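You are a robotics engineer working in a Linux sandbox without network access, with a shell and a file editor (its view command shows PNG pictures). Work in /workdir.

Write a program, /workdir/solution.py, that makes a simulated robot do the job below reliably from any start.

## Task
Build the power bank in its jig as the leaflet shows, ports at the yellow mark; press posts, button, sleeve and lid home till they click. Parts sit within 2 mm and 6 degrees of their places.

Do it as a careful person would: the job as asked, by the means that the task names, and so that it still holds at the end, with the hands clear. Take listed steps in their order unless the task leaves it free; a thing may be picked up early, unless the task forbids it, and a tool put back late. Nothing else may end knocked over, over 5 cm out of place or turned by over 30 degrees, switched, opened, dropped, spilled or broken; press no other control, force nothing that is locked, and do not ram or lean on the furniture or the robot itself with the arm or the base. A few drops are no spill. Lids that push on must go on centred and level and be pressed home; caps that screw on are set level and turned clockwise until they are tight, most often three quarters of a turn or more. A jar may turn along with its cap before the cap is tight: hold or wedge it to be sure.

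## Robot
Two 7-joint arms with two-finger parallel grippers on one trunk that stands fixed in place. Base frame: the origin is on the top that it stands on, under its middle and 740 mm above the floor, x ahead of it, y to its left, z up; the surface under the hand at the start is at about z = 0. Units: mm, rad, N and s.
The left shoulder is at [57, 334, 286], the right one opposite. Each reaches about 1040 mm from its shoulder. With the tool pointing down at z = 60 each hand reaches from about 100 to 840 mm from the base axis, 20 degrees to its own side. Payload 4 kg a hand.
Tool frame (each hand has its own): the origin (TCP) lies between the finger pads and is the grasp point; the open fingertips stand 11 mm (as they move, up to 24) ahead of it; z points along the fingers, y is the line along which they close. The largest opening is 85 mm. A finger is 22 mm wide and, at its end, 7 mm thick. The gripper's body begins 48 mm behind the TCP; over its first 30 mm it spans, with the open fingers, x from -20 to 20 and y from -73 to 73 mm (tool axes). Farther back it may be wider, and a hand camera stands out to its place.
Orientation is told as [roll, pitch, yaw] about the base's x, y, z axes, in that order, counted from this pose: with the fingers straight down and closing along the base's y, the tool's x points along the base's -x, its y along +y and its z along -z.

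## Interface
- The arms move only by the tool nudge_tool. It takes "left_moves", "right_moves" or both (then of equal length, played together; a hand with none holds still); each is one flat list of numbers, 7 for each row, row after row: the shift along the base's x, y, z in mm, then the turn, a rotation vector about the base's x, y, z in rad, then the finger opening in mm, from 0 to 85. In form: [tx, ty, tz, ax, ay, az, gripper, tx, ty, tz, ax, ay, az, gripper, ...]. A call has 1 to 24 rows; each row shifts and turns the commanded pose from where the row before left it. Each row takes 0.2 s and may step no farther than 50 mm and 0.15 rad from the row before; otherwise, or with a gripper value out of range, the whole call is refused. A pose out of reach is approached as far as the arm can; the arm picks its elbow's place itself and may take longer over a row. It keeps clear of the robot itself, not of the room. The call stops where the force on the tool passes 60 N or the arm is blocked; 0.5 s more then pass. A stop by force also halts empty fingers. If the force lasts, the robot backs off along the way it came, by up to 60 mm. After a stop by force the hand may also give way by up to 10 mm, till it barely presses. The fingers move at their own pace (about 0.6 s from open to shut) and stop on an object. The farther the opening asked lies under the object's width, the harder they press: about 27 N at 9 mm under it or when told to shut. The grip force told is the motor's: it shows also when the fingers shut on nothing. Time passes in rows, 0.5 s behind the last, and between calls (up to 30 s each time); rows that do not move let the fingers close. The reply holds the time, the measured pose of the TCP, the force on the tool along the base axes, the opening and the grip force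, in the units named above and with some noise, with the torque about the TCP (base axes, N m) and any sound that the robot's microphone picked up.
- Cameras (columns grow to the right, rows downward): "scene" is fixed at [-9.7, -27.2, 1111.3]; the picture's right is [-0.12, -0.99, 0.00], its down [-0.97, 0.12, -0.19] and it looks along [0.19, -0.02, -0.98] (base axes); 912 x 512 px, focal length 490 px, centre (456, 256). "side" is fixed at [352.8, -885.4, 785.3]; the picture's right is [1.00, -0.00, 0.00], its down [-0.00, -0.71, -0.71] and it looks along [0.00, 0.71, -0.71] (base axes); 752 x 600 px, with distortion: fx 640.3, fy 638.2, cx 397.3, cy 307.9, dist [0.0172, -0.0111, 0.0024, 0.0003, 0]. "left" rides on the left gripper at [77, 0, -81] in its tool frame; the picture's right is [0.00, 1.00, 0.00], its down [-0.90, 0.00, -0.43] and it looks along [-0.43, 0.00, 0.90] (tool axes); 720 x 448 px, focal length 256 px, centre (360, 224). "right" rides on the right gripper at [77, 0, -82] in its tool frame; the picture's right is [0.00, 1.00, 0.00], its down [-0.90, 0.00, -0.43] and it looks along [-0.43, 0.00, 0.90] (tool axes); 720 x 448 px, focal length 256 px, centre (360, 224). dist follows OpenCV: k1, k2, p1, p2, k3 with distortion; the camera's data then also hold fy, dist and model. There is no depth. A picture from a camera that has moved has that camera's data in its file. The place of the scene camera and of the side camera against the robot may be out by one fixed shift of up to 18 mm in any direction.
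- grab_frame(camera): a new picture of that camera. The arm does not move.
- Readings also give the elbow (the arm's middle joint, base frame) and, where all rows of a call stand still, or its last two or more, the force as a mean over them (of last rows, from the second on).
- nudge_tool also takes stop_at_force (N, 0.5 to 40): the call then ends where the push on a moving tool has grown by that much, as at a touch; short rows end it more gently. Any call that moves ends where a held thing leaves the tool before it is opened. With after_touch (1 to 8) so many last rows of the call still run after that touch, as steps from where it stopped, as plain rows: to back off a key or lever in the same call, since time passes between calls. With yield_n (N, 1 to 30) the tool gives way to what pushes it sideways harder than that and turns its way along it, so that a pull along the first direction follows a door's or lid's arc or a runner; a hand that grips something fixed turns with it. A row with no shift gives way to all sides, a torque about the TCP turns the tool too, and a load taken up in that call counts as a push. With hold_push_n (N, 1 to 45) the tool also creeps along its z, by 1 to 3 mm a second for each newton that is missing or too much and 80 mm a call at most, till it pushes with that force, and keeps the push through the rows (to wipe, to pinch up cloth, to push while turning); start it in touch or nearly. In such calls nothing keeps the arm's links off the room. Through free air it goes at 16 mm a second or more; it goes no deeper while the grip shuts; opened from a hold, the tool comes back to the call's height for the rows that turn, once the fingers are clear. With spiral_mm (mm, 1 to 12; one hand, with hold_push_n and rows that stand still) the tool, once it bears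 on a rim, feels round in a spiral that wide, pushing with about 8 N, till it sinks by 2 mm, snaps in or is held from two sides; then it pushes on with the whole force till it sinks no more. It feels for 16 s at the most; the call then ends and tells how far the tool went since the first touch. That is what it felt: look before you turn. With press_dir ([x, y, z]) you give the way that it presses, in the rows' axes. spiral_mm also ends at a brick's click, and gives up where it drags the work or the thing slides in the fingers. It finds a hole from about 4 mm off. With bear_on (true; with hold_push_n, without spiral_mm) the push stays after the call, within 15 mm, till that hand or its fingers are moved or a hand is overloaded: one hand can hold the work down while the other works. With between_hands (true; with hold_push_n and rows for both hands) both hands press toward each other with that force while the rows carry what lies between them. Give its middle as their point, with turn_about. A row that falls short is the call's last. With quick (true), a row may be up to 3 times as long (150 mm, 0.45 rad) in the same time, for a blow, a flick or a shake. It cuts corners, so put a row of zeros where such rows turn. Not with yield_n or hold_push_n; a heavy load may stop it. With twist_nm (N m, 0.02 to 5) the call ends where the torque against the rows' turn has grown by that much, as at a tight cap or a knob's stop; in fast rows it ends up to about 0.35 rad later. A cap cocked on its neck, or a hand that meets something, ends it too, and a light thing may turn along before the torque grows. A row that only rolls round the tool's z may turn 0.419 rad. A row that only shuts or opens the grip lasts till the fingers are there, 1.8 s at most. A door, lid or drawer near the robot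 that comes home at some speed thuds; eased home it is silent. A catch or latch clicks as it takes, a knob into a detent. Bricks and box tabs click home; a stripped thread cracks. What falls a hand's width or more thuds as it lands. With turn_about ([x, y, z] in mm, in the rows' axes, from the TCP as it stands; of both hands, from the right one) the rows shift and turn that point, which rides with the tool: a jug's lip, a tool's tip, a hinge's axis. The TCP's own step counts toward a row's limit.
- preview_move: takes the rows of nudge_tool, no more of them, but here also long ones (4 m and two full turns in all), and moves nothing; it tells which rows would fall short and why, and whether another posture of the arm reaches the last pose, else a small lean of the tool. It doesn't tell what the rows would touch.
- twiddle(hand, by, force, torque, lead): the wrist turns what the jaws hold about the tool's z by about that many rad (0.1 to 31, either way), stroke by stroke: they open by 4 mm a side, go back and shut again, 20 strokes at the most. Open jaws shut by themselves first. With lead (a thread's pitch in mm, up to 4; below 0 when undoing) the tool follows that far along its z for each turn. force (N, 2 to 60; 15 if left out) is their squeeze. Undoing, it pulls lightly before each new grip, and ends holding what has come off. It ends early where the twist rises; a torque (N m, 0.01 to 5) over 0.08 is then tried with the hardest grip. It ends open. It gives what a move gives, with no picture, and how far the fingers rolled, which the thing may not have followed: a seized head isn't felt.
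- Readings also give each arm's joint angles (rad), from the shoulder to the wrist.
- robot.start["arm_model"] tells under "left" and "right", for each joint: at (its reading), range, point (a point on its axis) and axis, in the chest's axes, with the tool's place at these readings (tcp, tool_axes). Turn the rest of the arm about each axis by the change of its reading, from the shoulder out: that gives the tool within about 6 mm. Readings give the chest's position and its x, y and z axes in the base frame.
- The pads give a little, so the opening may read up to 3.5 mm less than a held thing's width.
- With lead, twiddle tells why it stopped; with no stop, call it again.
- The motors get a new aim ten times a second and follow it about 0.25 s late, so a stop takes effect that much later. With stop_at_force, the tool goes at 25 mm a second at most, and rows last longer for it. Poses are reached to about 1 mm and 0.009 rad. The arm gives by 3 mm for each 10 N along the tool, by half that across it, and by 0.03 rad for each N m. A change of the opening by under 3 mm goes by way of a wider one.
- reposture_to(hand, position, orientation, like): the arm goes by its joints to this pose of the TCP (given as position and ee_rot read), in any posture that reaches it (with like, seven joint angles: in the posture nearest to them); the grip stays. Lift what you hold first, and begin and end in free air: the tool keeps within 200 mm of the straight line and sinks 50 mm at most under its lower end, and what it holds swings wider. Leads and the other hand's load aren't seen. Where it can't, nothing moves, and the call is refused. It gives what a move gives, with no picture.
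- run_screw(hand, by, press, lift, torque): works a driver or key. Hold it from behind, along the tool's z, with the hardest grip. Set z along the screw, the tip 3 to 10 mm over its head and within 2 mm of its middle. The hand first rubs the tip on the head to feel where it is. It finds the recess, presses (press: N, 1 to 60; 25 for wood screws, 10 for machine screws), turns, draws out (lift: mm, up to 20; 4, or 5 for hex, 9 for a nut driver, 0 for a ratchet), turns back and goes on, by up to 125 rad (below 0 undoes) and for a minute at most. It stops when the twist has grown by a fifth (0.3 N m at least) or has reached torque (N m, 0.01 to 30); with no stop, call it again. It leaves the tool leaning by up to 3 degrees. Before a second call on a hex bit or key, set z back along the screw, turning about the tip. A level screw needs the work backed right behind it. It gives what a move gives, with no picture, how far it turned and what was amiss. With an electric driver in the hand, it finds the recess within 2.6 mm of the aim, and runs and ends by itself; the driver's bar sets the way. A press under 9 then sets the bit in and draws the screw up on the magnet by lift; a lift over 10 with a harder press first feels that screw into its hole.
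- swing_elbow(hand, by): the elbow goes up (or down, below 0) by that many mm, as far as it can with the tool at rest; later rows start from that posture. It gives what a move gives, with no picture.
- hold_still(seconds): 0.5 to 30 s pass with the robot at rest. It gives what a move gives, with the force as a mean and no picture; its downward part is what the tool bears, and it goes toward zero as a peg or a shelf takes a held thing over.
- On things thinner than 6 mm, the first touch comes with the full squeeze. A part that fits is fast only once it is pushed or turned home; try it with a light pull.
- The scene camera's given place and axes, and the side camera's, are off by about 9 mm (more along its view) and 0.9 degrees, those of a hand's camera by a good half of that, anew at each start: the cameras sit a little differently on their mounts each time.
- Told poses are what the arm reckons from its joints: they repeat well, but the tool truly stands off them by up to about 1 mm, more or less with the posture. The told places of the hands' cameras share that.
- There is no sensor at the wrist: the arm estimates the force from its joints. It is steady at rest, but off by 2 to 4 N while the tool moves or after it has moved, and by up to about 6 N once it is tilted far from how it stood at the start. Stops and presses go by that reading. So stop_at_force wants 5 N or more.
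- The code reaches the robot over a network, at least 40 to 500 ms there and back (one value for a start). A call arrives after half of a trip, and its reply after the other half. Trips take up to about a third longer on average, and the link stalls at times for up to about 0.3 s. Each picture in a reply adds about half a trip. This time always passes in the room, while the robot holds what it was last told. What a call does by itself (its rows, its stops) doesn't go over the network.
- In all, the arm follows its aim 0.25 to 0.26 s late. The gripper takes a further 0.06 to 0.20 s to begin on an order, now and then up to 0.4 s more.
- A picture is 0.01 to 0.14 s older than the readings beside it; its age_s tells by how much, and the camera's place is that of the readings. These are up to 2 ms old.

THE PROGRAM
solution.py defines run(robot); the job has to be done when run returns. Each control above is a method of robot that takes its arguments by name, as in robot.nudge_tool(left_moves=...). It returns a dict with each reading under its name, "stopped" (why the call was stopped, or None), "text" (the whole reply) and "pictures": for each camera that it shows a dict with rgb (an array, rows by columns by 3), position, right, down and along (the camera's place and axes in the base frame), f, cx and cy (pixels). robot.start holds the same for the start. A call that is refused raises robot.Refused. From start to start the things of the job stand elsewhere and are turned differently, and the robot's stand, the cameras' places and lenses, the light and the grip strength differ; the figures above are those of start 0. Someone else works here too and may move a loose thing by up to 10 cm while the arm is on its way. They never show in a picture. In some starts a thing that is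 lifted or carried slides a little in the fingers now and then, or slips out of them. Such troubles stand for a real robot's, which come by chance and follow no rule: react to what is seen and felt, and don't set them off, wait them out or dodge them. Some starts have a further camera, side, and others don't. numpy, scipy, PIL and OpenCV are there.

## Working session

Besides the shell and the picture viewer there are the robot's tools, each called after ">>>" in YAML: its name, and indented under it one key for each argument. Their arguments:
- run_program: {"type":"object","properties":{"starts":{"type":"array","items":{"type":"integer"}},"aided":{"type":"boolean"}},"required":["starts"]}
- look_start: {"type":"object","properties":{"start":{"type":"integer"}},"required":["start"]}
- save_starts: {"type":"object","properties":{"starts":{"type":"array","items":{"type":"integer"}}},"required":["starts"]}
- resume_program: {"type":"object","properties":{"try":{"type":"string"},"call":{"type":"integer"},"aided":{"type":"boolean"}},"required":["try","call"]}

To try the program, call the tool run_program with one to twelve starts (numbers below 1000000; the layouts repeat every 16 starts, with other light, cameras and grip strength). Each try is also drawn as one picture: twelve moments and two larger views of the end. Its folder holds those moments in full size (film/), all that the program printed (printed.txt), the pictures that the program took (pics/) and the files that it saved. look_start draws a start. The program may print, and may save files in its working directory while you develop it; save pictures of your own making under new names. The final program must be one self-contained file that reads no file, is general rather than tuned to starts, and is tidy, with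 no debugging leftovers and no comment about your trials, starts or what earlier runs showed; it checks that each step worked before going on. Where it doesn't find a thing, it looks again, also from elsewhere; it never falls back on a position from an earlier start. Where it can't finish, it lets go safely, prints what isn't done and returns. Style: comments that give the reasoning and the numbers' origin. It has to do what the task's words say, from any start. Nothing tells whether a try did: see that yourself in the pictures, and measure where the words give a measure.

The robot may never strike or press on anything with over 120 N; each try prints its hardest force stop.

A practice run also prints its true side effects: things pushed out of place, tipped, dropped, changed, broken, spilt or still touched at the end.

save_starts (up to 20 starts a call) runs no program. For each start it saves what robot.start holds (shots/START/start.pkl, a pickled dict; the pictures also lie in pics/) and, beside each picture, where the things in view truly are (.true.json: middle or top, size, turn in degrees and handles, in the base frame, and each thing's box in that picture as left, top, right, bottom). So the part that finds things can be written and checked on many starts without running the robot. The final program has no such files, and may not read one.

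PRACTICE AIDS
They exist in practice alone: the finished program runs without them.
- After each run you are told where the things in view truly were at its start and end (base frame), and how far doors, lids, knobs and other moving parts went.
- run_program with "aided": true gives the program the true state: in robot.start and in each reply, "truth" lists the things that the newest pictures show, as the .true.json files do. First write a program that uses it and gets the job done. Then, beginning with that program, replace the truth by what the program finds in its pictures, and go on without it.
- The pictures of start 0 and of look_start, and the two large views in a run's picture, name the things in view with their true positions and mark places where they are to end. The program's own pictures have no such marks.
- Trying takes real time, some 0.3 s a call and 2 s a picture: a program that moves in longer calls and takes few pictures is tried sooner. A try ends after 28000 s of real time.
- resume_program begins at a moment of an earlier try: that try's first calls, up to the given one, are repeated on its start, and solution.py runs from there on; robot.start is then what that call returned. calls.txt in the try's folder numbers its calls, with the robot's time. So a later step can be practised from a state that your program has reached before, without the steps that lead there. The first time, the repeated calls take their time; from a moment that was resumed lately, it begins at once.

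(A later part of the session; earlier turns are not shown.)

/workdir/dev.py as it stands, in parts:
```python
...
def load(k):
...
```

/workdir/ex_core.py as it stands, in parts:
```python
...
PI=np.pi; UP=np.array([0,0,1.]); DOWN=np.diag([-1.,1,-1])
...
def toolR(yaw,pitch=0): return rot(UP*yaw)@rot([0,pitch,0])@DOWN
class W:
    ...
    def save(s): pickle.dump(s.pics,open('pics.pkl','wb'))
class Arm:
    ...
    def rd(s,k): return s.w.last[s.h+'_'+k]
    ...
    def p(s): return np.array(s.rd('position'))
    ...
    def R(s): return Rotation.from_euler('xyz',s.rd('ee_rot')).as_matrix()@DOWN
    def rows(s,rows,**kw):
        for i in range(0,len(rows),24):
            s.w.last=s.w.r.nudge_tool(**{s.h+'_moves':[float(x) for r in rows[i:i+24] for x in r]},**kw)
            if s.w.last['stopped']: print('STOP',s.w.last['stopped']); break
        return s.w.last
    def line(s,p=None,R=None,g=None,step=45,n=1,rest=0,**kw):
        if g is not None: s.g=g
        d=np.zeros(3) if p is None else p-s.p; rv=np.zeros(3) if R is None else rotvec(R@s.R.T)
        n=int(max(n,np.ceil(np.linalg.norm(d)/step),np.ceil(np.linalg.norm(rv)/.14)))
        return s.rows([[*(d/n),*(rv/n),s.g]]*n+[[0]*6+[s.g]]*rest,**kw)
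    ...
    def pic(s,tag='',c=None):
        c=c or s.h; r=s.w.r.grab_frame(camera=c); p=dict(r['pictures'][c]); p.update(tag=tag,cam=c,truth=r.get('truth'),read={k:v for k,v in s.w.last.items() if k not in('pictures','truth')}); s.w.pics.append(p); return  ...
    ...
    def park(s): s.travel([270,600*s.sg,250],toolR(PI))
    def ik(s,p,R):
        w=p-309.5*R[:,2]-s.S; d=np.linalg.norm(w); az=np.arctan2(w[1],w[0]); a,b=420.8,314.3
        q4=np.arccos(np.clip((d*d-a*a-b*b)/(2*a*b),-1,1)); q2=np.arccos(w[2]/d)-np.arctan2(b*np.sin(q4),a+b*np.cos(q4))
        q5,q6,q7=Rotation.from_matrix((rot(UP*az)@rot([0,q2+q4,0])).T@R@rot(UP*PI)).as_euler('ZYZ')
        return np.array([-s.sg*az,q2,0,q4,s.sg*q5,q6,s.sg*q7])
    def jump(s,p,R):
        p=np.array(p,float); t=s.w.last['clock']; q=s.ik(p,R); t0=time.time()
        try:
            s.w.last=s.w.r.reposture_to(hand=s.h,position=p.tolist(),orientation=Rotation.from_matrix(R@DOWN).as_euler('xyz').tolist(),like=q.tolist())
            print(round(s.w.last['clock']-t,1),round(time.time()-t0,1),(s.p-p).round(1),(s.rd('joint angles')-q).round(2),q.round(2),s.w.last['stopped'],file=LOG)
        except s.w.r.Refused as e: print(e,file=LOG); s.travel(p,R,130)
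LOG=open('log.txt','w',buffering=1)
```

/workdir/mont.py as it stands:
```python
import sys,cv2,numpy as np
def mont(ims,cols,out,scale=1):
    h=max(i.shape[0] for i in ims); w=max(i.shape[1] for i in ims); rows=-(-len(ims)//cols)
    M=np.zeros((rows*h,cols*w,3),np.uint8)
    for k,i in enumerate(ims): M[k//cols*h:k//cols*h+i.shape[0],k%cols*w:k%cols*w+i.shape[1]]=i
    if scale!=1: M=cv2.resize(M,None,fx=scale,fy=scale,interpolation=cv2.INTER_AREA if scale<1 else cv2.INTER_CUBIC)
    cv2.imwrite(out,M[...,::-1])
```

View /workdir/start0/pics/000_scene.png

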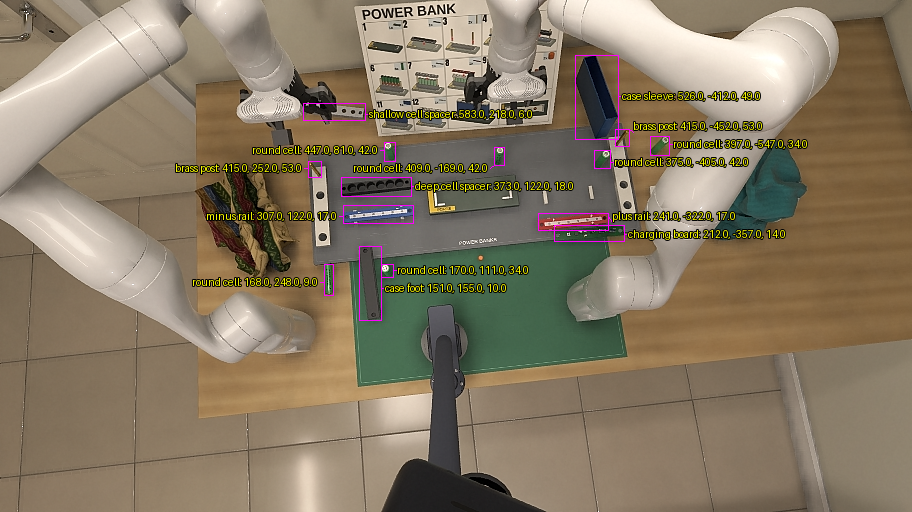

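View /workdir/start0/pics/000_side.png

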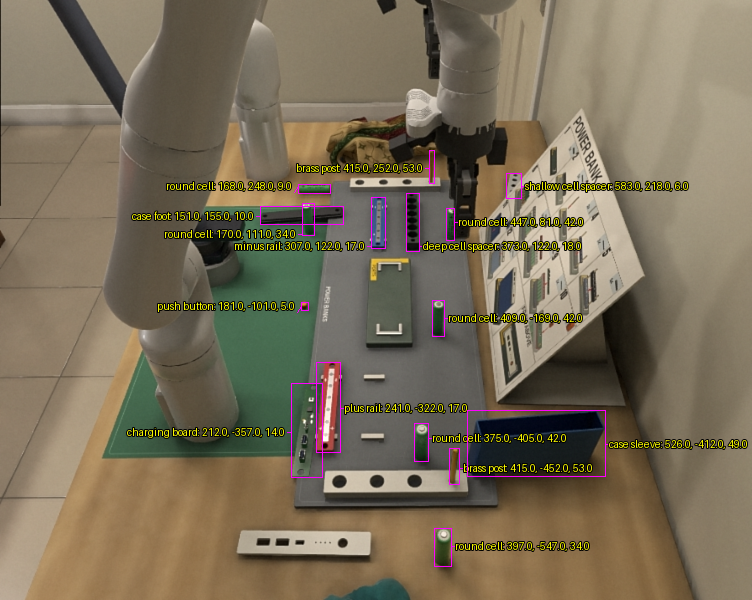

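```bash
cd /workdir && python -c "
from dev import *
for k in range(16):
    V,T,J=load(k)
    print(k,J[:2,3],len(V))
    if k==0:
        for t in T: print(t)
" 2>&1 | cut -c1-260; ls pics | head -50
```

```text
0 [ 340. -100.] 26
{'name': 'case foot', 'centre': [151.0, 155.0, 10.0], 'size': [166.0, 30.0, 10.0], 'yaw': -177.0, 'tilt': 3, 'foot_top_z': [0.0, 20.0]}
{'name': 'minus rail', 'centre': [307.0, 122.0, 17.0], 'size': [160.0, 24.0, 5.0], 'yaw': -90.0, 'tilt': 0, 'foot_top_z': [15.0, 20.0]}
{'name': 'deep cell spacer', 'centre': [373.0, 122.0, 18.0], 'size': [160.0, 24.0, 20.0], 'yaw': -90.0, 'tilt': 0, 'foot_top_z': [8.0, 28.0]}
{'name': 'shallow cell spacer', 'centre': [583.0, 218.0, 6.0], 'size': [160.0, 24.0, 12.0], 'yaw': -103.0, 'tilt': 0, 'foot_top_z': [0.0, 12.0]}
{'name': 'plus rail', 'centre': [241.0, -322.0, 17.0], 'size': [160.0, 24.0, 5.0], 'yaw': -90.0, 'tilt': 0, 'foot_top_z': [15.0, 20.0]}
{'name': 'charging board', 'centre': [212.0, -357.0, 14.0], 'size': [160.0, 24.0, 13.0], 'yaw': 88.0, 'tilt': 0, 'foot_top_z': [8.0, 21.0]}
{'name': 'round cell', 'centre': [168.0, 248.0, 9.0], 'size': [18.0, 18.0, 67.0], 'yaw': 90.0, 'tilt': 90, 'foot_top_z': [-2.0, 20.0]}
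{'name': 'round cell', 'centre': [447.0, 81.0, 42.0], 'size': [18.0, 18.0, 67.0], 'yaw': -7.0, 'tilt': 0, 'foot_top_z': [8.0, 75.0]}
{'name': 'round cell', 'centre': [170.0, 111.0, 34.0], 'size': [18.0, 18.0, 67.0], 'yaw': -153.0, 'tilt': 0, 'foot_top_z': [0.0, 67.0]}
{'name': 'round cell', 'centre': [375.0, -405.0, 42.0], 'size': [18.0, 18.0, 67.0], 'yaw': 142.0, 'tilt': 0, 'foot_top_z': [8.0, 75.0]}
{'name': 'round cell', 'centre': [397.0, -547.0, 34.0], 'size': [18.0, 18.0, 67.0], 'yaw': 110.0, 'tilt': 0, 'foot_top_z': [0.0, 67.0]}
{'name': 'round cell', 'centre': [409.0, -169.0, 42.0], 'size': [18.0, 18.0, 67.0], 'yaw': -97.0, 'tilt': 0, 'foot_top_z': [8.0, 75.0]}
{'name': 'brass post', 'centre': [415.0, 252.0, 53.0], 'size': [8.0, 8.0, 89.0], 'yaw': -90.0, 'tilt': 0, 'foot_top_z': [8.0, 97.0]}
{'name': 'brass post', 'centre': [415.0, -452.0, 53.0], 'size': [8.0, 8.0, 89.0], 'yaw': -90.0, 'tilt': 0, 'foot_top_z': [8.0, 97.0]}
{'name': 'push button', 'centre': [181.0, -101.0, 5.0], 'size': [10.0, 10.0, 10.0], 'yaw': 18.0, 'tilt': 0, 'foot_top_z': [0.0, 11.0]}
{'name': 'case sleeve', 'centre': [526.0, -412.0, 49.0], 'size': [166.0, 30.0, 88.0], 'yaw': 8.0, 'tilt': 3, 'foot_top_z': [0.0, 98.0]}
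1 [390.   0.] 26
2 [340.  50.] 26
3 [390.   0.] 26
4 [390.   0.] 26
5 [390.   0.] 26
6 [390.   0.] 26
7 [290.   0.] 26
8 [390.   0.] 26
9 [390.   0.] 26
10 [ 340. -100.] 26
11 [290.  50.] 26
12 [340.  50.] 26
13 [390.   0.] 26
14 [340.  50.] 26
15 [390.   0.] 26
```

```bash
cd /workdir && cat > lay.py <<'E'
from dev import *
ab={'case foot':'foot','minus rail':'m','deep cell spacer':'deep','shallow cell spacer':'shal','plus rail':'p','charging board':'board','round cell':'c','brass post':'post','push button':'btn','case sleeve':'slv','case lid':'lid'}
for k in map(int,sys.argv[1:]):
    V,T,J=load(k)
    print(k,J[:2,3].astype(int),' '.join('%s(%d,%d,%d|%d%s)'%(ab[t['name']],*t['centre'],t['yaw'],' t%d'%t['tilt'] if t['tilt'] else '') for t in T if ab[t['name']] not in('m','p','post')))
E
python lay.py $(seq 0 15)
```

```text
0 [ 340 -100] foot(151,155,10|-177 t3) deep(373,122,18|-90) shal(583,218,6|-103) board(212,-357,14|88) c(168,248,9|90 t90) c(447,81,42|-7) c(170,111,34|-153) c(375,-405,42|142) c(397,-547,34|110) c(409,-169,42|-97) btn(181,-101,5|18) slv(526,-412,49|8 t3)
1 [390   0] foot(244,241,12|10 t5) deep(423,222,18|-90) shal(482,228,14|89) board(249,-426,6|-176) c(259,112,42|124) c(322,425,9|179 t90) c(305,131,42|-81) c(393,-415,34|152) c(607,-335,34|-157) c(455,-96,42|171) btn(219,97,5|147) slv(402,-280,52|-11)
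2 [340  50] foot(241,272,13|-90) deep(454,458,12|-177 t90) shal(439,272,14|-90) board(183,-81,11|-100 t10) c(224,427,42|125) c(172,234,34|-70) c(207,385,42|120) c(411,-361,34|-171) c(333,-111,42|58) c(449,-261,42|-173) btn(224,111,13|72) slv(454,-43,52|96)
3 [390   0] foot(291,222,13|-90) deep(423,222,18|-90) shal(489,222,14|-90) board(281,-424,6|-22) c(205,155,34|-170) c(502,75,42|176) c(647,300,34|169) c(199,-332,34|171) c(423,-419,34|4) c(501,-364,42|83) btn(318,-117,13|-135) slv(185,-26,15|80 t90)
4 [390   0] foot(291,222,13|-90) deep(224,217,10|-95) shal(541,309,12|118 t7) board(263,-55,14|-118) c(182,207,34|87) c(438,258,42|10) c(473,195,42|-169) c(574,-246,34|38) c(221,-315,34|127) c(446,-444,34|-159) btn(190,51,5|-64) slv(602,-375,44|-91)
5 [390   0] foot(195,15,5|84) deep(212,235,10|-106) shal(465,141,14|-89) board(254,-276,14|-97) c(210,362,9|80 t90) c(628,293,34|-62) c(515,290,42|82) c(452,-177,42|29) c(171,-292,34|55) c(405,-193,42|5) btn(290,18,13|-122) slv(546,-310,50|61 t7)
6 [390   0] foot(206,202,10|-1 t3) deep(423,222,18|-90) shal(547,321,11|66 t7) board(481,-430,6|160) c(191,281,34|-92) c(211,66,34|-155) c(293,424,9|178 t90) c(159,-269,9|70 t90) c(221,-314,9|-91 t90) c(486,-300,42|40) btn(474,105,13|31) slv(301,-37,52|-85)
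7 [290   0] foot(191,222,13|-90) deep(323,222,18|-90) shal(389,222,14|-90) board(133,-57,11|-70 t8) c(464,279,9|87 t90) c(73,222,34|-9) c(123,427,9|-180 t90) c(549,-304,34|-60) c(252,-146,42|-49) c(300,-159,42|91) btn(305,-201,13|-20) slv(390,-182,52|-96) lid(376,-454,5|-4)
8 [390   0] foot(208,236,10|0 t4) deep(243,8,14|-90 t23) shal(588,324,6|-102) board(315,-61,14|-91) c(471,259,42|118) c(299,188,42|30) c(461,63,42|51) c(424,-154,42|-69) c(401,-232,42|-103) c(138,-250,34|-153) btn(568,-244,5|-53) slv(489,-222,52|-90) lid(514,-424,10|-96 t7)
9 [390   0] foot(638,319,5|-66) deep(466,57,18|85) shal(177,207,6|94) board(234,-24,12|-126 t6) c(496,301,42|-114) c(299,152,42|-135) c(306,432,10|-178 t89) c(589,-331,34|125) c(385,-445,34|-13) c(209,-154,34|-149) btn(488,-104,13|-178) slv(489,-222,52|-90)
10 [ 340 -100] foot(141,60,5|85) deep(373,122,18|-90) shal(520,170,11|-8 t4) board(392,-503,6|177) c(155,209,34|-104) c(461,330,34|-87) c(583,233,34|30) c(118,-176,34|-121) c(391,-198,42|-176) c(321,-232,42|99) btn(267,-55,13|81) slv(439,-322,52|-90)
11 [290  50] foot(191,272,13|-90) deep(377,152,18|98) shal(84,113,6|-95) board(257,-172,21|-90) c(399,330,42|-110) c(418,404,42|100) c(321,197,42|-157) c(120,-129,34|-135) c(89,-234,34|-150) c(394,-401,34|-69) btn(180,-8,13|89) slv(389,-172,52|-90)
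12 [340  50] foot(213,288,13|47) deep(202,49,18|-31 t6) shal(578,358,6|-136) board(161,-139,11|-52 t4) c(171,165,34|-31) c(240,133,42|77) c(396,297,42|-13) c(244,-367,34|103) c(291,-103,42|11) c(410,-27,42|16) btn(454,-124,13|147) slv(549,-307,44|79) lid(373,-172,13|-90)
13 [390   0] foot(242,335,12|-21 t5) deep(204,-8,10|-99) shal(489,222,14|-90) board(234,-322,6|-92) c(448,202,42|53) c(208,241,34|45) c(630,289,34|114) c(458,-85,42|-10) c(212,-211,34|-37) c(301,-440,34|102) btn(339,-234,13|162) slv(569,-300,49|50 t4)
14 [340  50] foot(179,249,10|-117 t6) deep(373,272,18|-90) shal(439,272,14|-90) board(449,38,14|92) c(584,351,34|132) c(187,396,34|66) c(241,101,42|57) c(360,-254,42|-150) c(467,-293,42|161) c(231,-365,34|-100) btn(468,-27,13|-82) slv(532,-232,49|174 t3)
15 [390   0] foot(250,76,13|33 t6) deep(423,222,18|-90) shal(489,222,14|-90) board(401,-231,18|37 t4) c(221,278,34|52) c(241,339,34|-38) c(352,422,9|2 t90) c(196,-397,34|142) c(233,-190,34|101) c(624,-348,34|-168) btn(549,309,5|-121) slv(244,-71,51|-148 t5)
```

```bash
cd /workdir && cat > ex_asm.py <<'E'

def P(*a): print(*a,file=LOG)
def find(T,name,near=None):
    c=[t for t in T if t['name']==name]
    if near is not None: c.sort(key=lambda t:np.linalg.norm(np.array(t['centre'])-near))
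    return c[0] if c else None
def brief(t): return t and (t['centre'],t['yaw'],t['tilt'],t['foot_top_z'])
def st(A,tag):
    r=A.w.last; tx=r['text']; i=tx.lower().find('sound')
    P('   ',tag,round(r['clock'],1),A.p.round(1),'F',A.rd('wrist_force'),'T',A.rd('ft_torque'),'g',A.rd('grip_width'),A.rd('grasp_force'),r['stopped'],{k:v for k,v in r.items() if not k.startswith(('left','right','chest')) and k not in('text','clock','stopped','pictures','truth')},tx[i:i+80].split('\n')[0] if i>=0 else '')
def run(robot):
    w=W(robot); T0=robot.start['truth']
    try: work(w,T0)
    finally: w.save()
def work(w,T0):
    m=find(T0,'minus rail')['centre']; cx,cy=m[0]+33,m[1]-222
    w.R.park(); w.L.park()
    T0=w.L.pic('scene','scene')['truth']
    cells=[t for t in T0 if t['name']=='round cell']; posts=sorted([t for t in T0 if t['name']=='brass post'],key=lambda t:-t['centre'][1])
    cells.sort(key=lambda t:-t['centre'][1])
    # part, local x, width, tip height over part's bottom, expected start height of bottom, press
    L=[(find(T0,'case foot'),0,30,2,35,0),(posts[0],-73,8,65,40,1),(posts[1],73,8,65,40,1),(find(T0,'minus rail'),0,24,.8,125,0),(find(T0,'deep cell spacer'),0,24,4,125,0)]
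    L+=[(c,x,18,45,65,0) for c,x in zip(cells,(-55,-33,-11,11,33,55))]
    L+=[(find(T0,'shallow cell spacer'),0,24,2,125,0),(find(T0,'plus rail'),0,24,.8,125,0),(find(T0,'charging board'),0,24,.6,125,0),(find(T0,'push button'),48,10,3,130,1),(find(T0,'case sleeve'),0,30,60,140,1),('lid',0,30,5,135,1)]
    last=None
    for t,lx,wd,tip,z0,press in L:
        if t=='lid':
            t=None
            for y in(-350,-150):
                w.R.jump([380,y,200],toolR(PI,.3)); t=t or find(w.R.pic('lid')['truth'],'case lid')
        c=np.array(t['centre']); A=w.L if c[1]>cy else w.R; name=t['name']; h=t['size'][2]
        if last and last is not A: last.park()
        last=A
        P(name,A.h,brief(t))
        rnd=t['size'][0]<30; goal=np.array([cx,cy-lx,z0+tip+24]); best=None
        for y0 in([PI/2,-PI/2,PI] if rnd else [np.radians(t['yaw']),np.radians(t['yaw'])+PI]):
            for y1 in([PI/2,-PI/2] if name not in('charging board','case lid') else [y0-np.radians(t['yaw'])-PI/2]):
                qa,qb=A.ik(c+[0,0,30],toolR(y0)),A.ik(goal,toolR(y1)); s=max(abs(qa[6]),abs(qb[6]))+.1*abs(qa[6]-qb[6])
                if best is None or s<best[0]: best=(s,y0,y1)
        _,y0,y1=best; g=c+[0,0,-h/2+tip+24]
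        A.line(g=wd+16); A.jump(np.r_[g[:2],160],toolR(y0)); t2=find(A.pic('hover '+name)['truth'],name,c); P('  now',brief(t2))
        if t2: c=np.array(t2['centre']); g=c+[0,0,-h/2+tip+24]; A.line(np.r_[g[:2],160])
        A.line(g+[0,0,12],step=25); A.line(g,stop_at_force=12); st(A,'down')
        A.line(g=0,rest=1); st(A,'shut'); A.pic('shut '+name)
        zt=130+tip+24; A.line(np.r_[A.p[:2],zt],step=25); st(A,'lift'); P('  held',brief(find(A.pic('held '+name)['truth'],name,A.p)))
        A.jump(np.r_[goal[:2],max(zt,goal[2])],toolR(y1)); A.line(goal,toolR(y1),step=20,rest=1); st(A,'over')
        t2=find(A.pic('over '+name)['truth'],name,A.p); P('  over',brief(t2))
        if t2:
            d=np.r_[goal[:2]-t2['centre'][:2],0]
            if np.abs(d).max()>.5 and np.abs(d).max()<20: goal=goal+d; A.line(goal,rest=1); P('  over2',brief(find(A.pic('over2 '+name)['truth'],name,A.p)))
        A.line(np.r_[A.p[:2],20+tip+24],stop_at_force=8,step=10); st(A,'touch'); P('  touch',brief(find(A.pic('touch '+name)['truth'],name,A.p)))
        for i in range(12 if press else 3):
            A.rows([[0,0,-1.5,0,0,0,0]]); st(A,'press')
            if 'click' in w.last['text']: P(w.last['text']); break
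            if A.rd('wrist_force')[2]>45: break
        P('  pressed',brief(find(A.pic('pressed '+name)['truth'],name,A.p)))
        f=A.rd('wrist_force')[2]; A.rows([[0,0,max(0,f)*.25,0,0,0,0]]); A.line(g=wd+10,rest=1); A.line(np.r_[A.p[:2],175],step=25)
        P('  left',brief(find(A.pic('left '+name)['truth'],name,[cx,cy-lx,60])))
    A.park()
E
cat ex_core.py ex_asm.py > solution.py
```

```text
(no output)
```

>>> run_program:
  starts: [14,10]
  aided: true

```text
start 14: the program crashed; ended at 514 s after 434 calls; force stops 0; side effects: bank cell on the floor; picture: runs/008_start14/film.png
truly, at the start (base frame, mm): case foot middle [179.0, 249.0, 10.0], turned -117.0 degrees; minus rail middle [307.0, 272.0, 17.0], turned -90.0 degrees; deep cell spacer middle [373.0, 272.0, 18.0], turned -90.0 degrees; shallow cell spacer middle [439.0, 272.0, 14.0], turned -90.0 degrees; plus rail middle [241.0, -172.0, 17.0], turned -90.0 degrees; charging board middle [449.0, 38.0, 14.0], turned 92.0 degrees; round cell middle [584.0, 351.0, 34.0], turned 132.0 degrees; round cell middle [187.0, 396.0, 34.0], turned 66.0 degrees; round cell middle [241.0, 101.0, 42.0], turned 57.0 degrees; round cell middle [360.0, -254.0, 42.0], turned -150.0 degrees; round cell middle [467.0, -293.0, 42.0], turned 161.0 degrees; round cell middle [231.0, -365.0, 34.0], turned -100.0 degrees; brass post middle [415.0, 402.0, 53.0], turned -90.0 degrees; brass post middle [415.0, -302.0, 53.0], turned -90.0 degrees; push button middle [468.0, -27.0, 13.0], turned -82.0 degrees; case sleeve middle [532.0, -232.0, 49.0], turned 174.0 degrees
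truly, at the end (base frame, mm): case foot middle [178.0, 249.0, 10.0], turned -117.0 degrees; minus rail middle [322.0, 9.0, 28.0], turned -164.0 degrees; deep cell spacer middle [265.0, 58.0, 28.0], turned -152.0 degrees; shallow cell spacer middle [324.0, 60.0, 38.0], turned -141.0 degrees; plus rail middle [342.0, 51.0, 32.0], turned -141.0 degrees; charging board middle [351.0, 55.0, 41.0], turned -143.0 degrees; round cell middle [-358.0, 40.0, -731.0], turned -103.0 degrees; round cell middle [187.0, 396.0, 34.0], turned 66.0 degrees; round cell middle [484.0, -3.0, 9.0], turned 0.0 degrees; round cell middle [415.0, 84.0, 17.0], turned -176.0 degrees; round cell middle [239.0, 18.0, 17.0], turned -63.0 degrees; round cell middle [231.0, -365.0, 34.0], turned -100.0 degrees; brass post middle [362.0, 78.0, 26.0], turned -152.0 degrees; brass post middle [354.0, 29.0, 26.0], turned 178.0 degrees; push button middle [342.0, -5.0, 27.0], turned 17.0 degrees; case sleeve middle [347.0, 37.0, 89.0], turned -88.0 degrees
the force on the tool changed by as much as was asked; the commanded pose now lies on the row's line, as far along as the tool got
STOP stopped in row 3 (left hand): the force on the tool changed by as much as was asked; the commanded pose now lies on the row's line, as far along as the tool got
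STOP stopped in row 11 (left hand): the force on the tool changed by as much as was asked; the commanded pose now lies on the row's line, as far along as the tool got
STOP stopped in row 3 (left hand): the force on the tool changed by as much as was asked; the commanded pose now lies on the row's line, as far along as the tool got
STOP stopped in row 3 (left hand): the force on the tool changed by as much as was asked; the commanded pose now lies on the row's line, as far along as the tool got
STOP stopped in row 5 (right hand): the force on the tool changed by as much as was asked; the commanded pose now lies on the row's line, as far along as the tool got
STOP stopped in row 5 (right hand): the force on the tool changed by as much as was asked; the commanded pose now lies on the row's line, as far along as the tool got
STOP stopped in row 10 (left hand): the force on the tool changed by as much as was asked; the commanded pose now lies on the row's line, as far along as the tool got
STOP stopped in row 9 (right hand): the force on the tool changed by as much as was asked; the commanded pose now lies on the row's line, as far along as the tool got
STOP stopped in row 8 (right hand): the force on the tool changed by as much as was asked; the commanded pose now lies on the row's line, as far along as the tool got
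STOP stopped in row 9 (right hand): the force on the tool changed by as much as was asked; the commanded pose now lies on the row's line, as far along as the tool got
STOP stopped in row 10 (right hand): the force on the tool changed by as much as was asked; the commanded pose now lies on the row's line, as far along as the tool got
Traceback (most recent call last):
  File "solution.py", line 87, in run
    try: work(w,T0)
         ~~~~^^^^^^
  File "solution.py", line 105, in work
    c=np.array(t['centre']); A=w.L if c[1]>cy else w.R; name=t['name']; h=t['size'][2]
               ~^^^^^^^^^^
TypeError: 'NoneType' object is not subscriptable

start 10: the program crashed; ended at 483 s after 430 calls; force stops 0; side effects: none; picture: runs/008_start10/film.png
truly, at the start (base frame, mm): case foot middle [141.0, 60.0, 5.0], turned 85.0 degrees; minus rail middle [307.0, 122.0, 17.0], turned -90.0 degrees; deep cell spacer middle [373.0, 122.0, 18.0], turned -90.0 degrees; shallow cell spacer middle [520.0, 170.0, 11.0], turned -8.0 degrees; plus rail middle [241.0, -322.0, 17.0], turned -90.0 degrees; charging board middle [392.0, -503.0, 6.0], turned 177.0 degrees; round cell middle [156.0, 209.0, 34.0], turned -104.0 degrees; round cell middle [461.0, 329.0, 34.0], turned -87.0 degrees; round cell middle [583.0, 233.0, 34.0], turned 30.0 degrees; round cell middle [118.0, -176.0, 34.0], turned -121.0 degrees; round cell middle [391.0, -198.0, 42.0], turned -176.0 degrees; round cell middle [321.0, -232.0, 42.0], turned 99.0 degrees; brass post middle [415.0, 252.0, 53.0], turned -90.0 degrees; brass post middle [415.0, -452.0, 53.0], turned -90.0 degrees; push button middle [267.0, -55.0, 13.0], turned 81.0 degrees; case sleeve middle [439.0, -322.0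, 52.0], turned -90.0 degrees
truly, at the end (base frame, mm): case foot middle [275.0, -99.0, 24.0], turned 91.0 degrees; minus rail middle [384.0, -99.0, 27.0], turned -82.0 degrees; deep cell spacer middle [403.0, 105.0, 18.0], turned -90.0 degrees; shallow cell spacer middle [340.0, -99.0, 83.0], turned -90.0 degrees; plus rail middle [241.0, -322.0, 17.0], turned -90.0 degrees; charging board middle [339.0, -101.0, 95.0], turned -90.0 degrees; round cell middle [156.0, 209.0, 34.0], turned -104.0 degrees; round cell middle [340.0, -45.0, 56.0], turned -177.0 degrees; round cell middle [341.0, -67.0, 56.0], turned -59.0 degrees; round cell middle [118.0, -176.0, 34.0], turned -121.0 degrees; round cell middle [341.0, -132.0, 56.0], turned -86.0 degrees; round cell middle [341.0, -154.0, 56.0], turned -171.0 degrees; brass post middle [261.0, -27.0, 20.0], turned 13.0 degrees; brass post middle [413.0, -172.0, 18.0], turned -138.0 degrees; push button middle [267.0, -55.0, 13.0], turned 81.0 degrees; case sleeve middle [340.0, -100.0, 71.0], turned -90.0 degrees
: the force on the tool changed by as much as was asked; the commanded pose now lies on the row's line, as far along as the tool got
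STOP stopped in row 1 (left hand): the force on the tool changed by as much as was asked; the commanded pose now lies on the row's line, as far along as the tool got
STOP stopped in row 5 (left hand): the force on the tool changed by as much as was asked; the commanded pose now lies on the row's line, as far along as the tool got
STOP stopped in row 5 (right hand): the force on the tool changed by as much as was asked; the commanded pose now lies on the row's line, as far along as the tool got
STOP stopped in row 5 (right hand): the force on the tool changed by as much as was asked; the commanded pose now lies on the row's line, as far along as the tool got
STOP stopped in row 7 (left hand): the force on the tool changed by as much as was asked; the commanded pose now lies on the row's line, as far along as the tool got
STOP stopped in row 5 (right hand): the force on the tool changed by as much as was asked; the commanded pose now lies on the row's line, as far along as the tool got
STOP stopped in row 1 (right hand): the force on the tool changed by as much as was asked; the commanded pose now lies on the row's line, as far along as the tool got
STOP stopped in row 5 (right hand): the force on the tool changed by as much as was asked; the commanded pose now lies on the row's line, as far along as the tool got
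STOP stopped in row 1 (left hand): the force on the tool changed by as much as was asked; the commanded pose now lies on the row's line, as far along as the tool got
STOP stopped in row 5 (left hand): the force on the tool changed by as much as was asked; the commanded pose now lies on the row's line, as far along as the tool got
STOP stopped in row 12 (right hand): the force on the tool changed by as much as was asked; the commanded pose now lies on the row's line, as far along as the tool got
Traceback (most recent call last):
  File "solution.py", line 87, in run
    try: work(w,T0)
         ~~~~^^^^^^
  File "solution.py", line 105, in work
    c=np.array(t['centre']); A=w.L if c[1]>cy else w.R; name=t['name']; h=t['size'][2]
               ~^^^^^^^^^^
TypeError: 'NoneType' object is not subscriptable
```

```bash
cd /workdir && cut -c1-170 runs/008_start10/log.txt | head -60; echo; cut -c1-170 runs/008_start14/log.txt | head -14
```

```text
case foot left ([141.0, 60.0, 5.0], 85.0, 0, [0.0, 10.0])
5.5 3.1 [ 0.4  0.2 -0.1] [-0.06  0.   -0.06 -0.    0.01  0.01 -0.01] [ 1.28  0.16  0.    2.23 -0.    0.74  0.38] None
  now ([141.0, 60.0, 5.0], 85.0, 0, [0.0, 10.0])
    down 20.8 [141.3  59.8  26.7] F [-0.2, -1.4, -1.2] T [0.29, -0.08, 0.11] g 46.2 0.1 None {'head pan, tilt': [-0.199, 1.096]} 
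    shut 22.1 [141.3  59.8  26.8] F [-0.2, -1.4, -0.9] T [0.32, -0.11, 0.09] g 29.9 30.8 None {'head pan, tilt': [-0.199, 1.096]} 
    lift 24.0 [141.   59.7 156. ] F [-1.8, -0.3, -1.3] T [0.09, -0.24, -0.08] g 29.9 31.4 None {'head pan, tilt': [-0.199, 1.096]} 
  held ([141.0, 60.0, 134.0], 85.0, 0, [129.0, 139.0])
2.8 2.1 [ 0.1 -0.1 -0.7] [-0.01  0.   -0.    0.    0.   -0.    0.01] [0.99 0.62 0.   1.5  0.   1.03 0.58] None
    over 28.5 [339.9 -99.7  61.3] F [-2.2, 0.3, -1.2] T [0.03, -0.32, 0.04] g 29.9 30.1 None {'head pan, tilt': [-0.199, 1.096]} 
  over ([341.0, -99.0, 39.0], 90.0, 0, [34.0, 44.0])
  over2 ([340.0, -101.0, 40.0], 90.0, 0, [34.0, 45.0])
    touch 31.2 [ 339.3 -101.3   54.1] F [-1.5, -0.1, -0.4] T [0.11, -0.3, 0.13] g 29.9 30.6 stopped in row 2 (left hand): the force on the tool changed by as much as was 
  touch ([340.0, -101.0, 32.0], 90.0, 0, [27.0, 37.0])
    press 32.0 [ 339.3 -101.4   54.1] F [-1.9, -0.1, 1.7] T [0.13, -0.29, 0.1] g 29.9 30.5 None {'head pan, tilt': [-0.199, 1.096]} 
    press 32.9 [ 339.3 -101.4   54.1] F [-2.6, 1.1, 5.6] T [0.1, -0.31, 0.1] g 29.9 31.0 None {'head pan, tilt': [-0.199, 1.096]} 
    press 33.6 [ 339.4 -101.5   54. ] F [-2.9, 1.6, 7.9] T [0.15, -0.32, 0.06] g 29.9 31.0 None {'head pan, tilt': [-0.199, 1.096]} 
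  pressed ([340.0, -101.0, 32.0], 90.0, 0, [27.0, 37.0])
  left ([340.0, -101.0, 32.0], 90.0, 3, [26.0, 37.0])
brass post left ([415.0, 252.0, 53.0], -90.0, 0, [8.0, 97.0])
3.0 1.6 [-0.5  0.1 -0.2] [ 0.   -0.    0.01  0.01 -0.01 -0.01  0.01] [ 0.22  0.32  0.    2.   -0.    0.82 -0.22] None
  now ([415.0, 252.0, 53.0], -90.0, 0, [8.0, 97.0])
    down 45.1 [414.7 251.6  97.8] F [0.2, 0.1, -0.8] T [0.13, 0.01, 0.21] g 24.1 0.0 None {'head pan, tilt': [-0.199, 1.096]} 
    shut 46.5 [414.7 251.6  97.9] F [-0.1, 0.4, -0.9] T [0.01, -0.08, 0.19] g 8.2 30.5 None {'head pan, tilt': [-0.199, 1.096]} 
    lift 48.2 [415.  251.5 220.2] F [0.1, 0.2, -1.8] T [0.13, -0.04, -0.05] g 8.2 31.2 None {'head pan, tilt': [-0.199, 1.096]} 
  held ([415.0, 252.0, 174.0], -90.0, 0, [130.0, 219.0])
3.6 2.3 [-0.5 -0.2  0. ] [-0.04  0.   -0.05  0.    0.02 -0.   -0.02] [ 0.91  0.42  0.    1.61 -0.    1.11  0.67] None
    over 53.6 [340.4 -26.8 128.8] F [0.0, 1.4, -2.3] T [-0.14, -0.01, 0.0] g 8.2 30.6 None {'head pan, tilt': [-0.199, 1.096]} 
  over ([341.0, -27.0, 84.0], -180.0, 0, [39.0, 128.0])
  over2 ([340.0, -26.0, 84.0], -180.0, 0, [39.0, 128.0])
    touch 56.4 [339.  -28.2 117.9] F [-1.1, -1.5, 1.4] T [0.12, -0.01, -0.05] g 8.2 31.1 stopped in row 2 (left hand): the force on the tool changed by as much as was ask
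  touch ([339.0, -27.0, 73.0], -180.0, 1, [28.0, 117.0])
    press 57.3 [339.1 -27.8 117.8] F [-1.6, -1.4, 2.6] T [0.04, 0.02, -0.01] g 8.2 31.0 None {'head pan, tilt': [-0.199, 1.096]} 
    press 58.1 [338.9 -27.8 117.5] F [-1.8, -1.1, 4.5] T [0.06, 0.04, -0.01] g 8.2 30.8 None {'head pan, tilt': [-0.199, 1.096]} 
    press 58.8 [338.9 -27.9 117.2] F [-2.5, 0.3, 7.4] T [-0.01, -0.03, 0.0] g 8.2 30.7 None {'head pan, tilt': [-0.199, 1.096]} 
    press 59.6 [339.  -27.9 117.1] F [-2.8, 0.6, 9.3] T [0.0, 0.02, -0.01] g 8.2 30.8 None {'head pan, tilt': [-0.199, 1.096]} 
    press 60.4 [339.2 -28.1 117. ] F [-3.6, 1.1, 12.9] T [0.04, 0.04, 0.01] g 8.2 30.6 None {'head pan, tilt': [-0.199, 1.096]} 
    press 61.2 [339.5 -28.7 116.3] F [-4.0, 1.3, 14.2] T [-0.11, 0.06, -0.02] g 8.2 30.7 None {'head pan, tilt': [-0.199, 1.096]} 
    press 62.0 [339.3 -29.5 115.8] F [-3.0, 0.5, 16.0] T [-0.15, 0.16, 0.02] g 8.2 30.6 None {'head pan, tilt': [-0.199, 1.096]} 
    press 62.8 [339.1 -30.  114.2] F [-2.7, -0.1, 16.3] T [-0.05, 0.14, 0.04] g 8.2 30.8 None {'head pan, tilt': [-0.199, 1.096]} 
    press 63.5 [339.4 -29.6 112.7] F [-2.9, -0.4, 16.0] T [0.07, 0.1, 0.07] g 8.2 31.0 None {'head pan, tilt': [-0.199, 1.096]} 
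    press 64.3 [339.2 -30.2 111.1] F [-2.5, -0.7, 17.0] T [0.08, 0.39, 0.03] g 8.2 30.5 None {'head pan, tilt': [-0.199, 1.096]} 
    press 65.1 [338.9 -29.7 109.8] F [-2.8, -1.5, 16.8] T [0.14, 0.19, 0.05] g 8.2 30.2 None {'head pan, tilt': [-0.199, 1.096]} 
    press 65.9 [339.2 -29.7 108.3] F [-1.9, -1.6, 17.4] T [0.13, 0.34, 0.07] g 8.2 30.8 None {'head pan, tilt': [-0.199, 1.096]} 
  pressed ([339.0, -29.0, 72.0], -175.0, 3, [27.0, 116.0])
  left ([274.0, -27.0, 24.0], -38.0, 106, [7.0, 41.0])
brass post right ([415.0, -452.0, 53.0], -90.0, 0, [8.0, 97.0])
2.6 1.4 [-0.1  0.2 -0.2] [ 0.01 -0.    0.01 -0.   -0.   -0.    0.01] [-0.33  0.35  0.    1.96  0.    0.83  0.33] None
  now ([415.0, -452.0, 53.0], -90.0, 0, [8.0, 97.0])
    down 81.6 [ 415.7 -452.9   98.1] F [0.5, -0.5, -0.6] T [-0.05, -0.03, 0.08] g 24.5 0.0 None {'head pan, tilt': [-0.199, 1.096]} 
    shut 82.8 [ 415.5 -452.8   97.7] F [0.3, -0.4, -0.1] T [-0.04, -0.03, 0.07] g 8.2 30.8 None {'head pan, tilt': [-0.199, 1.096]} 
    lift 84.5 [ 415.1 -452.8  219.8] F [0.9, 0.5, -0.1] T [-0.15, 0.07, -0.05] g 8.2 31.0 None {'head pan, tilt': [-0.199, 1.096]} 
  held ([415.0, -452.0, 175.0], -90.0, 0, [130.0, 220.0])
3.0 2.3 [-0.2  0.2  0. ] [-0.04  0.   -0.04 -0.    0.    0.01 -0.  ] [0.51 0.14 0.   2.02 0.   0.98 1.06] None
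    over 89.2 [ 340.  -172.9  128.8] F [1.8, 0.4, -0.5] T [-0.13, 0.25, 0.11] g 8.2 31.1 None {'head pan, tilt': [-0.199, 1.096]} 
  over ([340.0, -173.0, 84.0], 0.0, 0, [39.0, 128.0])
    touch 91.0 [ 339.8 -172.8  111.3] F [-0.2, -0.9, 1.7] T [-0.01, -0.13, 0.05] g 8.2 30.2 stopped in row 2 (right hand): the force on the tool changed by as much as was
  touch ([340.0, -173.0, 67.0], 0.0, 0, [22.0, 111.0])
    press 91.9 [ 339.9 -172.8  111.3] F [0.1, -0.9, 4.0] T [-0.06, 0.02, 0.07] g 8.2 30.7 None {'head pan, tilt': [-0.199, 1.096]} 
    press 92.7 [ 340.1 -172.7  111.3] F [-0.9, -0.5, 8.9] T [-0.17, 0.05, 0.05] g 8.2 30.9 None {'head pan, tilt': [-0.199, 1.096]} 
    press 93.4 [ 340.3 -172.6  111.2] F [-0.8, -1.0, 11.2] T [-0.13, 0.1, 0.02] g 8.2 30.6 None {'head pan, tilt': [-0.199, 1.096]} 

case foot left ([179.0, 249.0, 10.0], -117.0, 6, [0.0, 21.0])
6.0 3.2 [ 1.5 -0.7  1.5] [-1.55 -0.3  -1.   -0.03 -0.48  0.2   0.91] [ 0.6  -0.16  0.    2.56  0.    0.74 -1.7 ] None
  now ([179.0, 249.0, 10.0], -117.0, 6, [0.0, 21.0])
    down 20.7 [180.4 248.1 159.3] F [2.1, -0.7, 2.0] T [0.19, 0.17, 0.27] g 46.4 0.1 None {} 
    shut 22.1 [180.5 248.1 159.3] F [2.1, -0.6, 1.1] T [0.18, 0.18, 0.26] g 0.0 34.9 None {} 
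    lift 23.3 [180.6 247.1 157.4] F [1.2, -2.6, 1.4] T [0.42, 0.09, 0.24] g 0.0 34.6 None {} 
  held ([179.0, 249.0, 10.0], -117.0, 6, [0.0, 21.0])
5.7 3.4 [0.1 0.3 0.1] [-0.03  0.   -0.04 -0.    0.01 -0.   -0.01] [0.79 0.39 0.   1.9  0.   0.84 0.79] None
    over 30.8 [339.7  49.7  61. ] F [2.3, -2.0, 1.7] T [0.37, 0.26, 0.0] g 0.0 34.6 None {} 
  over ([179.0, 249.0, 10.0], -117.0, 6, [0.0, 21.0])
    touch 32.2 [340.3  49.3  46. ] F [2.3, -1.7, 2.0] T [0.3, 0.25, 0.06] g 0.0 34.3 None {} 
  touch ([179.0, 249.0, 10.0], -117.0, 6, [0.0, 21.0])
    press 33.2 [340.5  49.   45.8] F [1.9, -2.0, 3.6] T [0.26, 0.17, 0.08] g 0.0 32.9 None {} 
    press 34.2 [340.4  49.   45.7] F [2.6, -1.0, 7.7] T [0.26, 0.21, 0.11] g 0.0 32.8 None {} 
```

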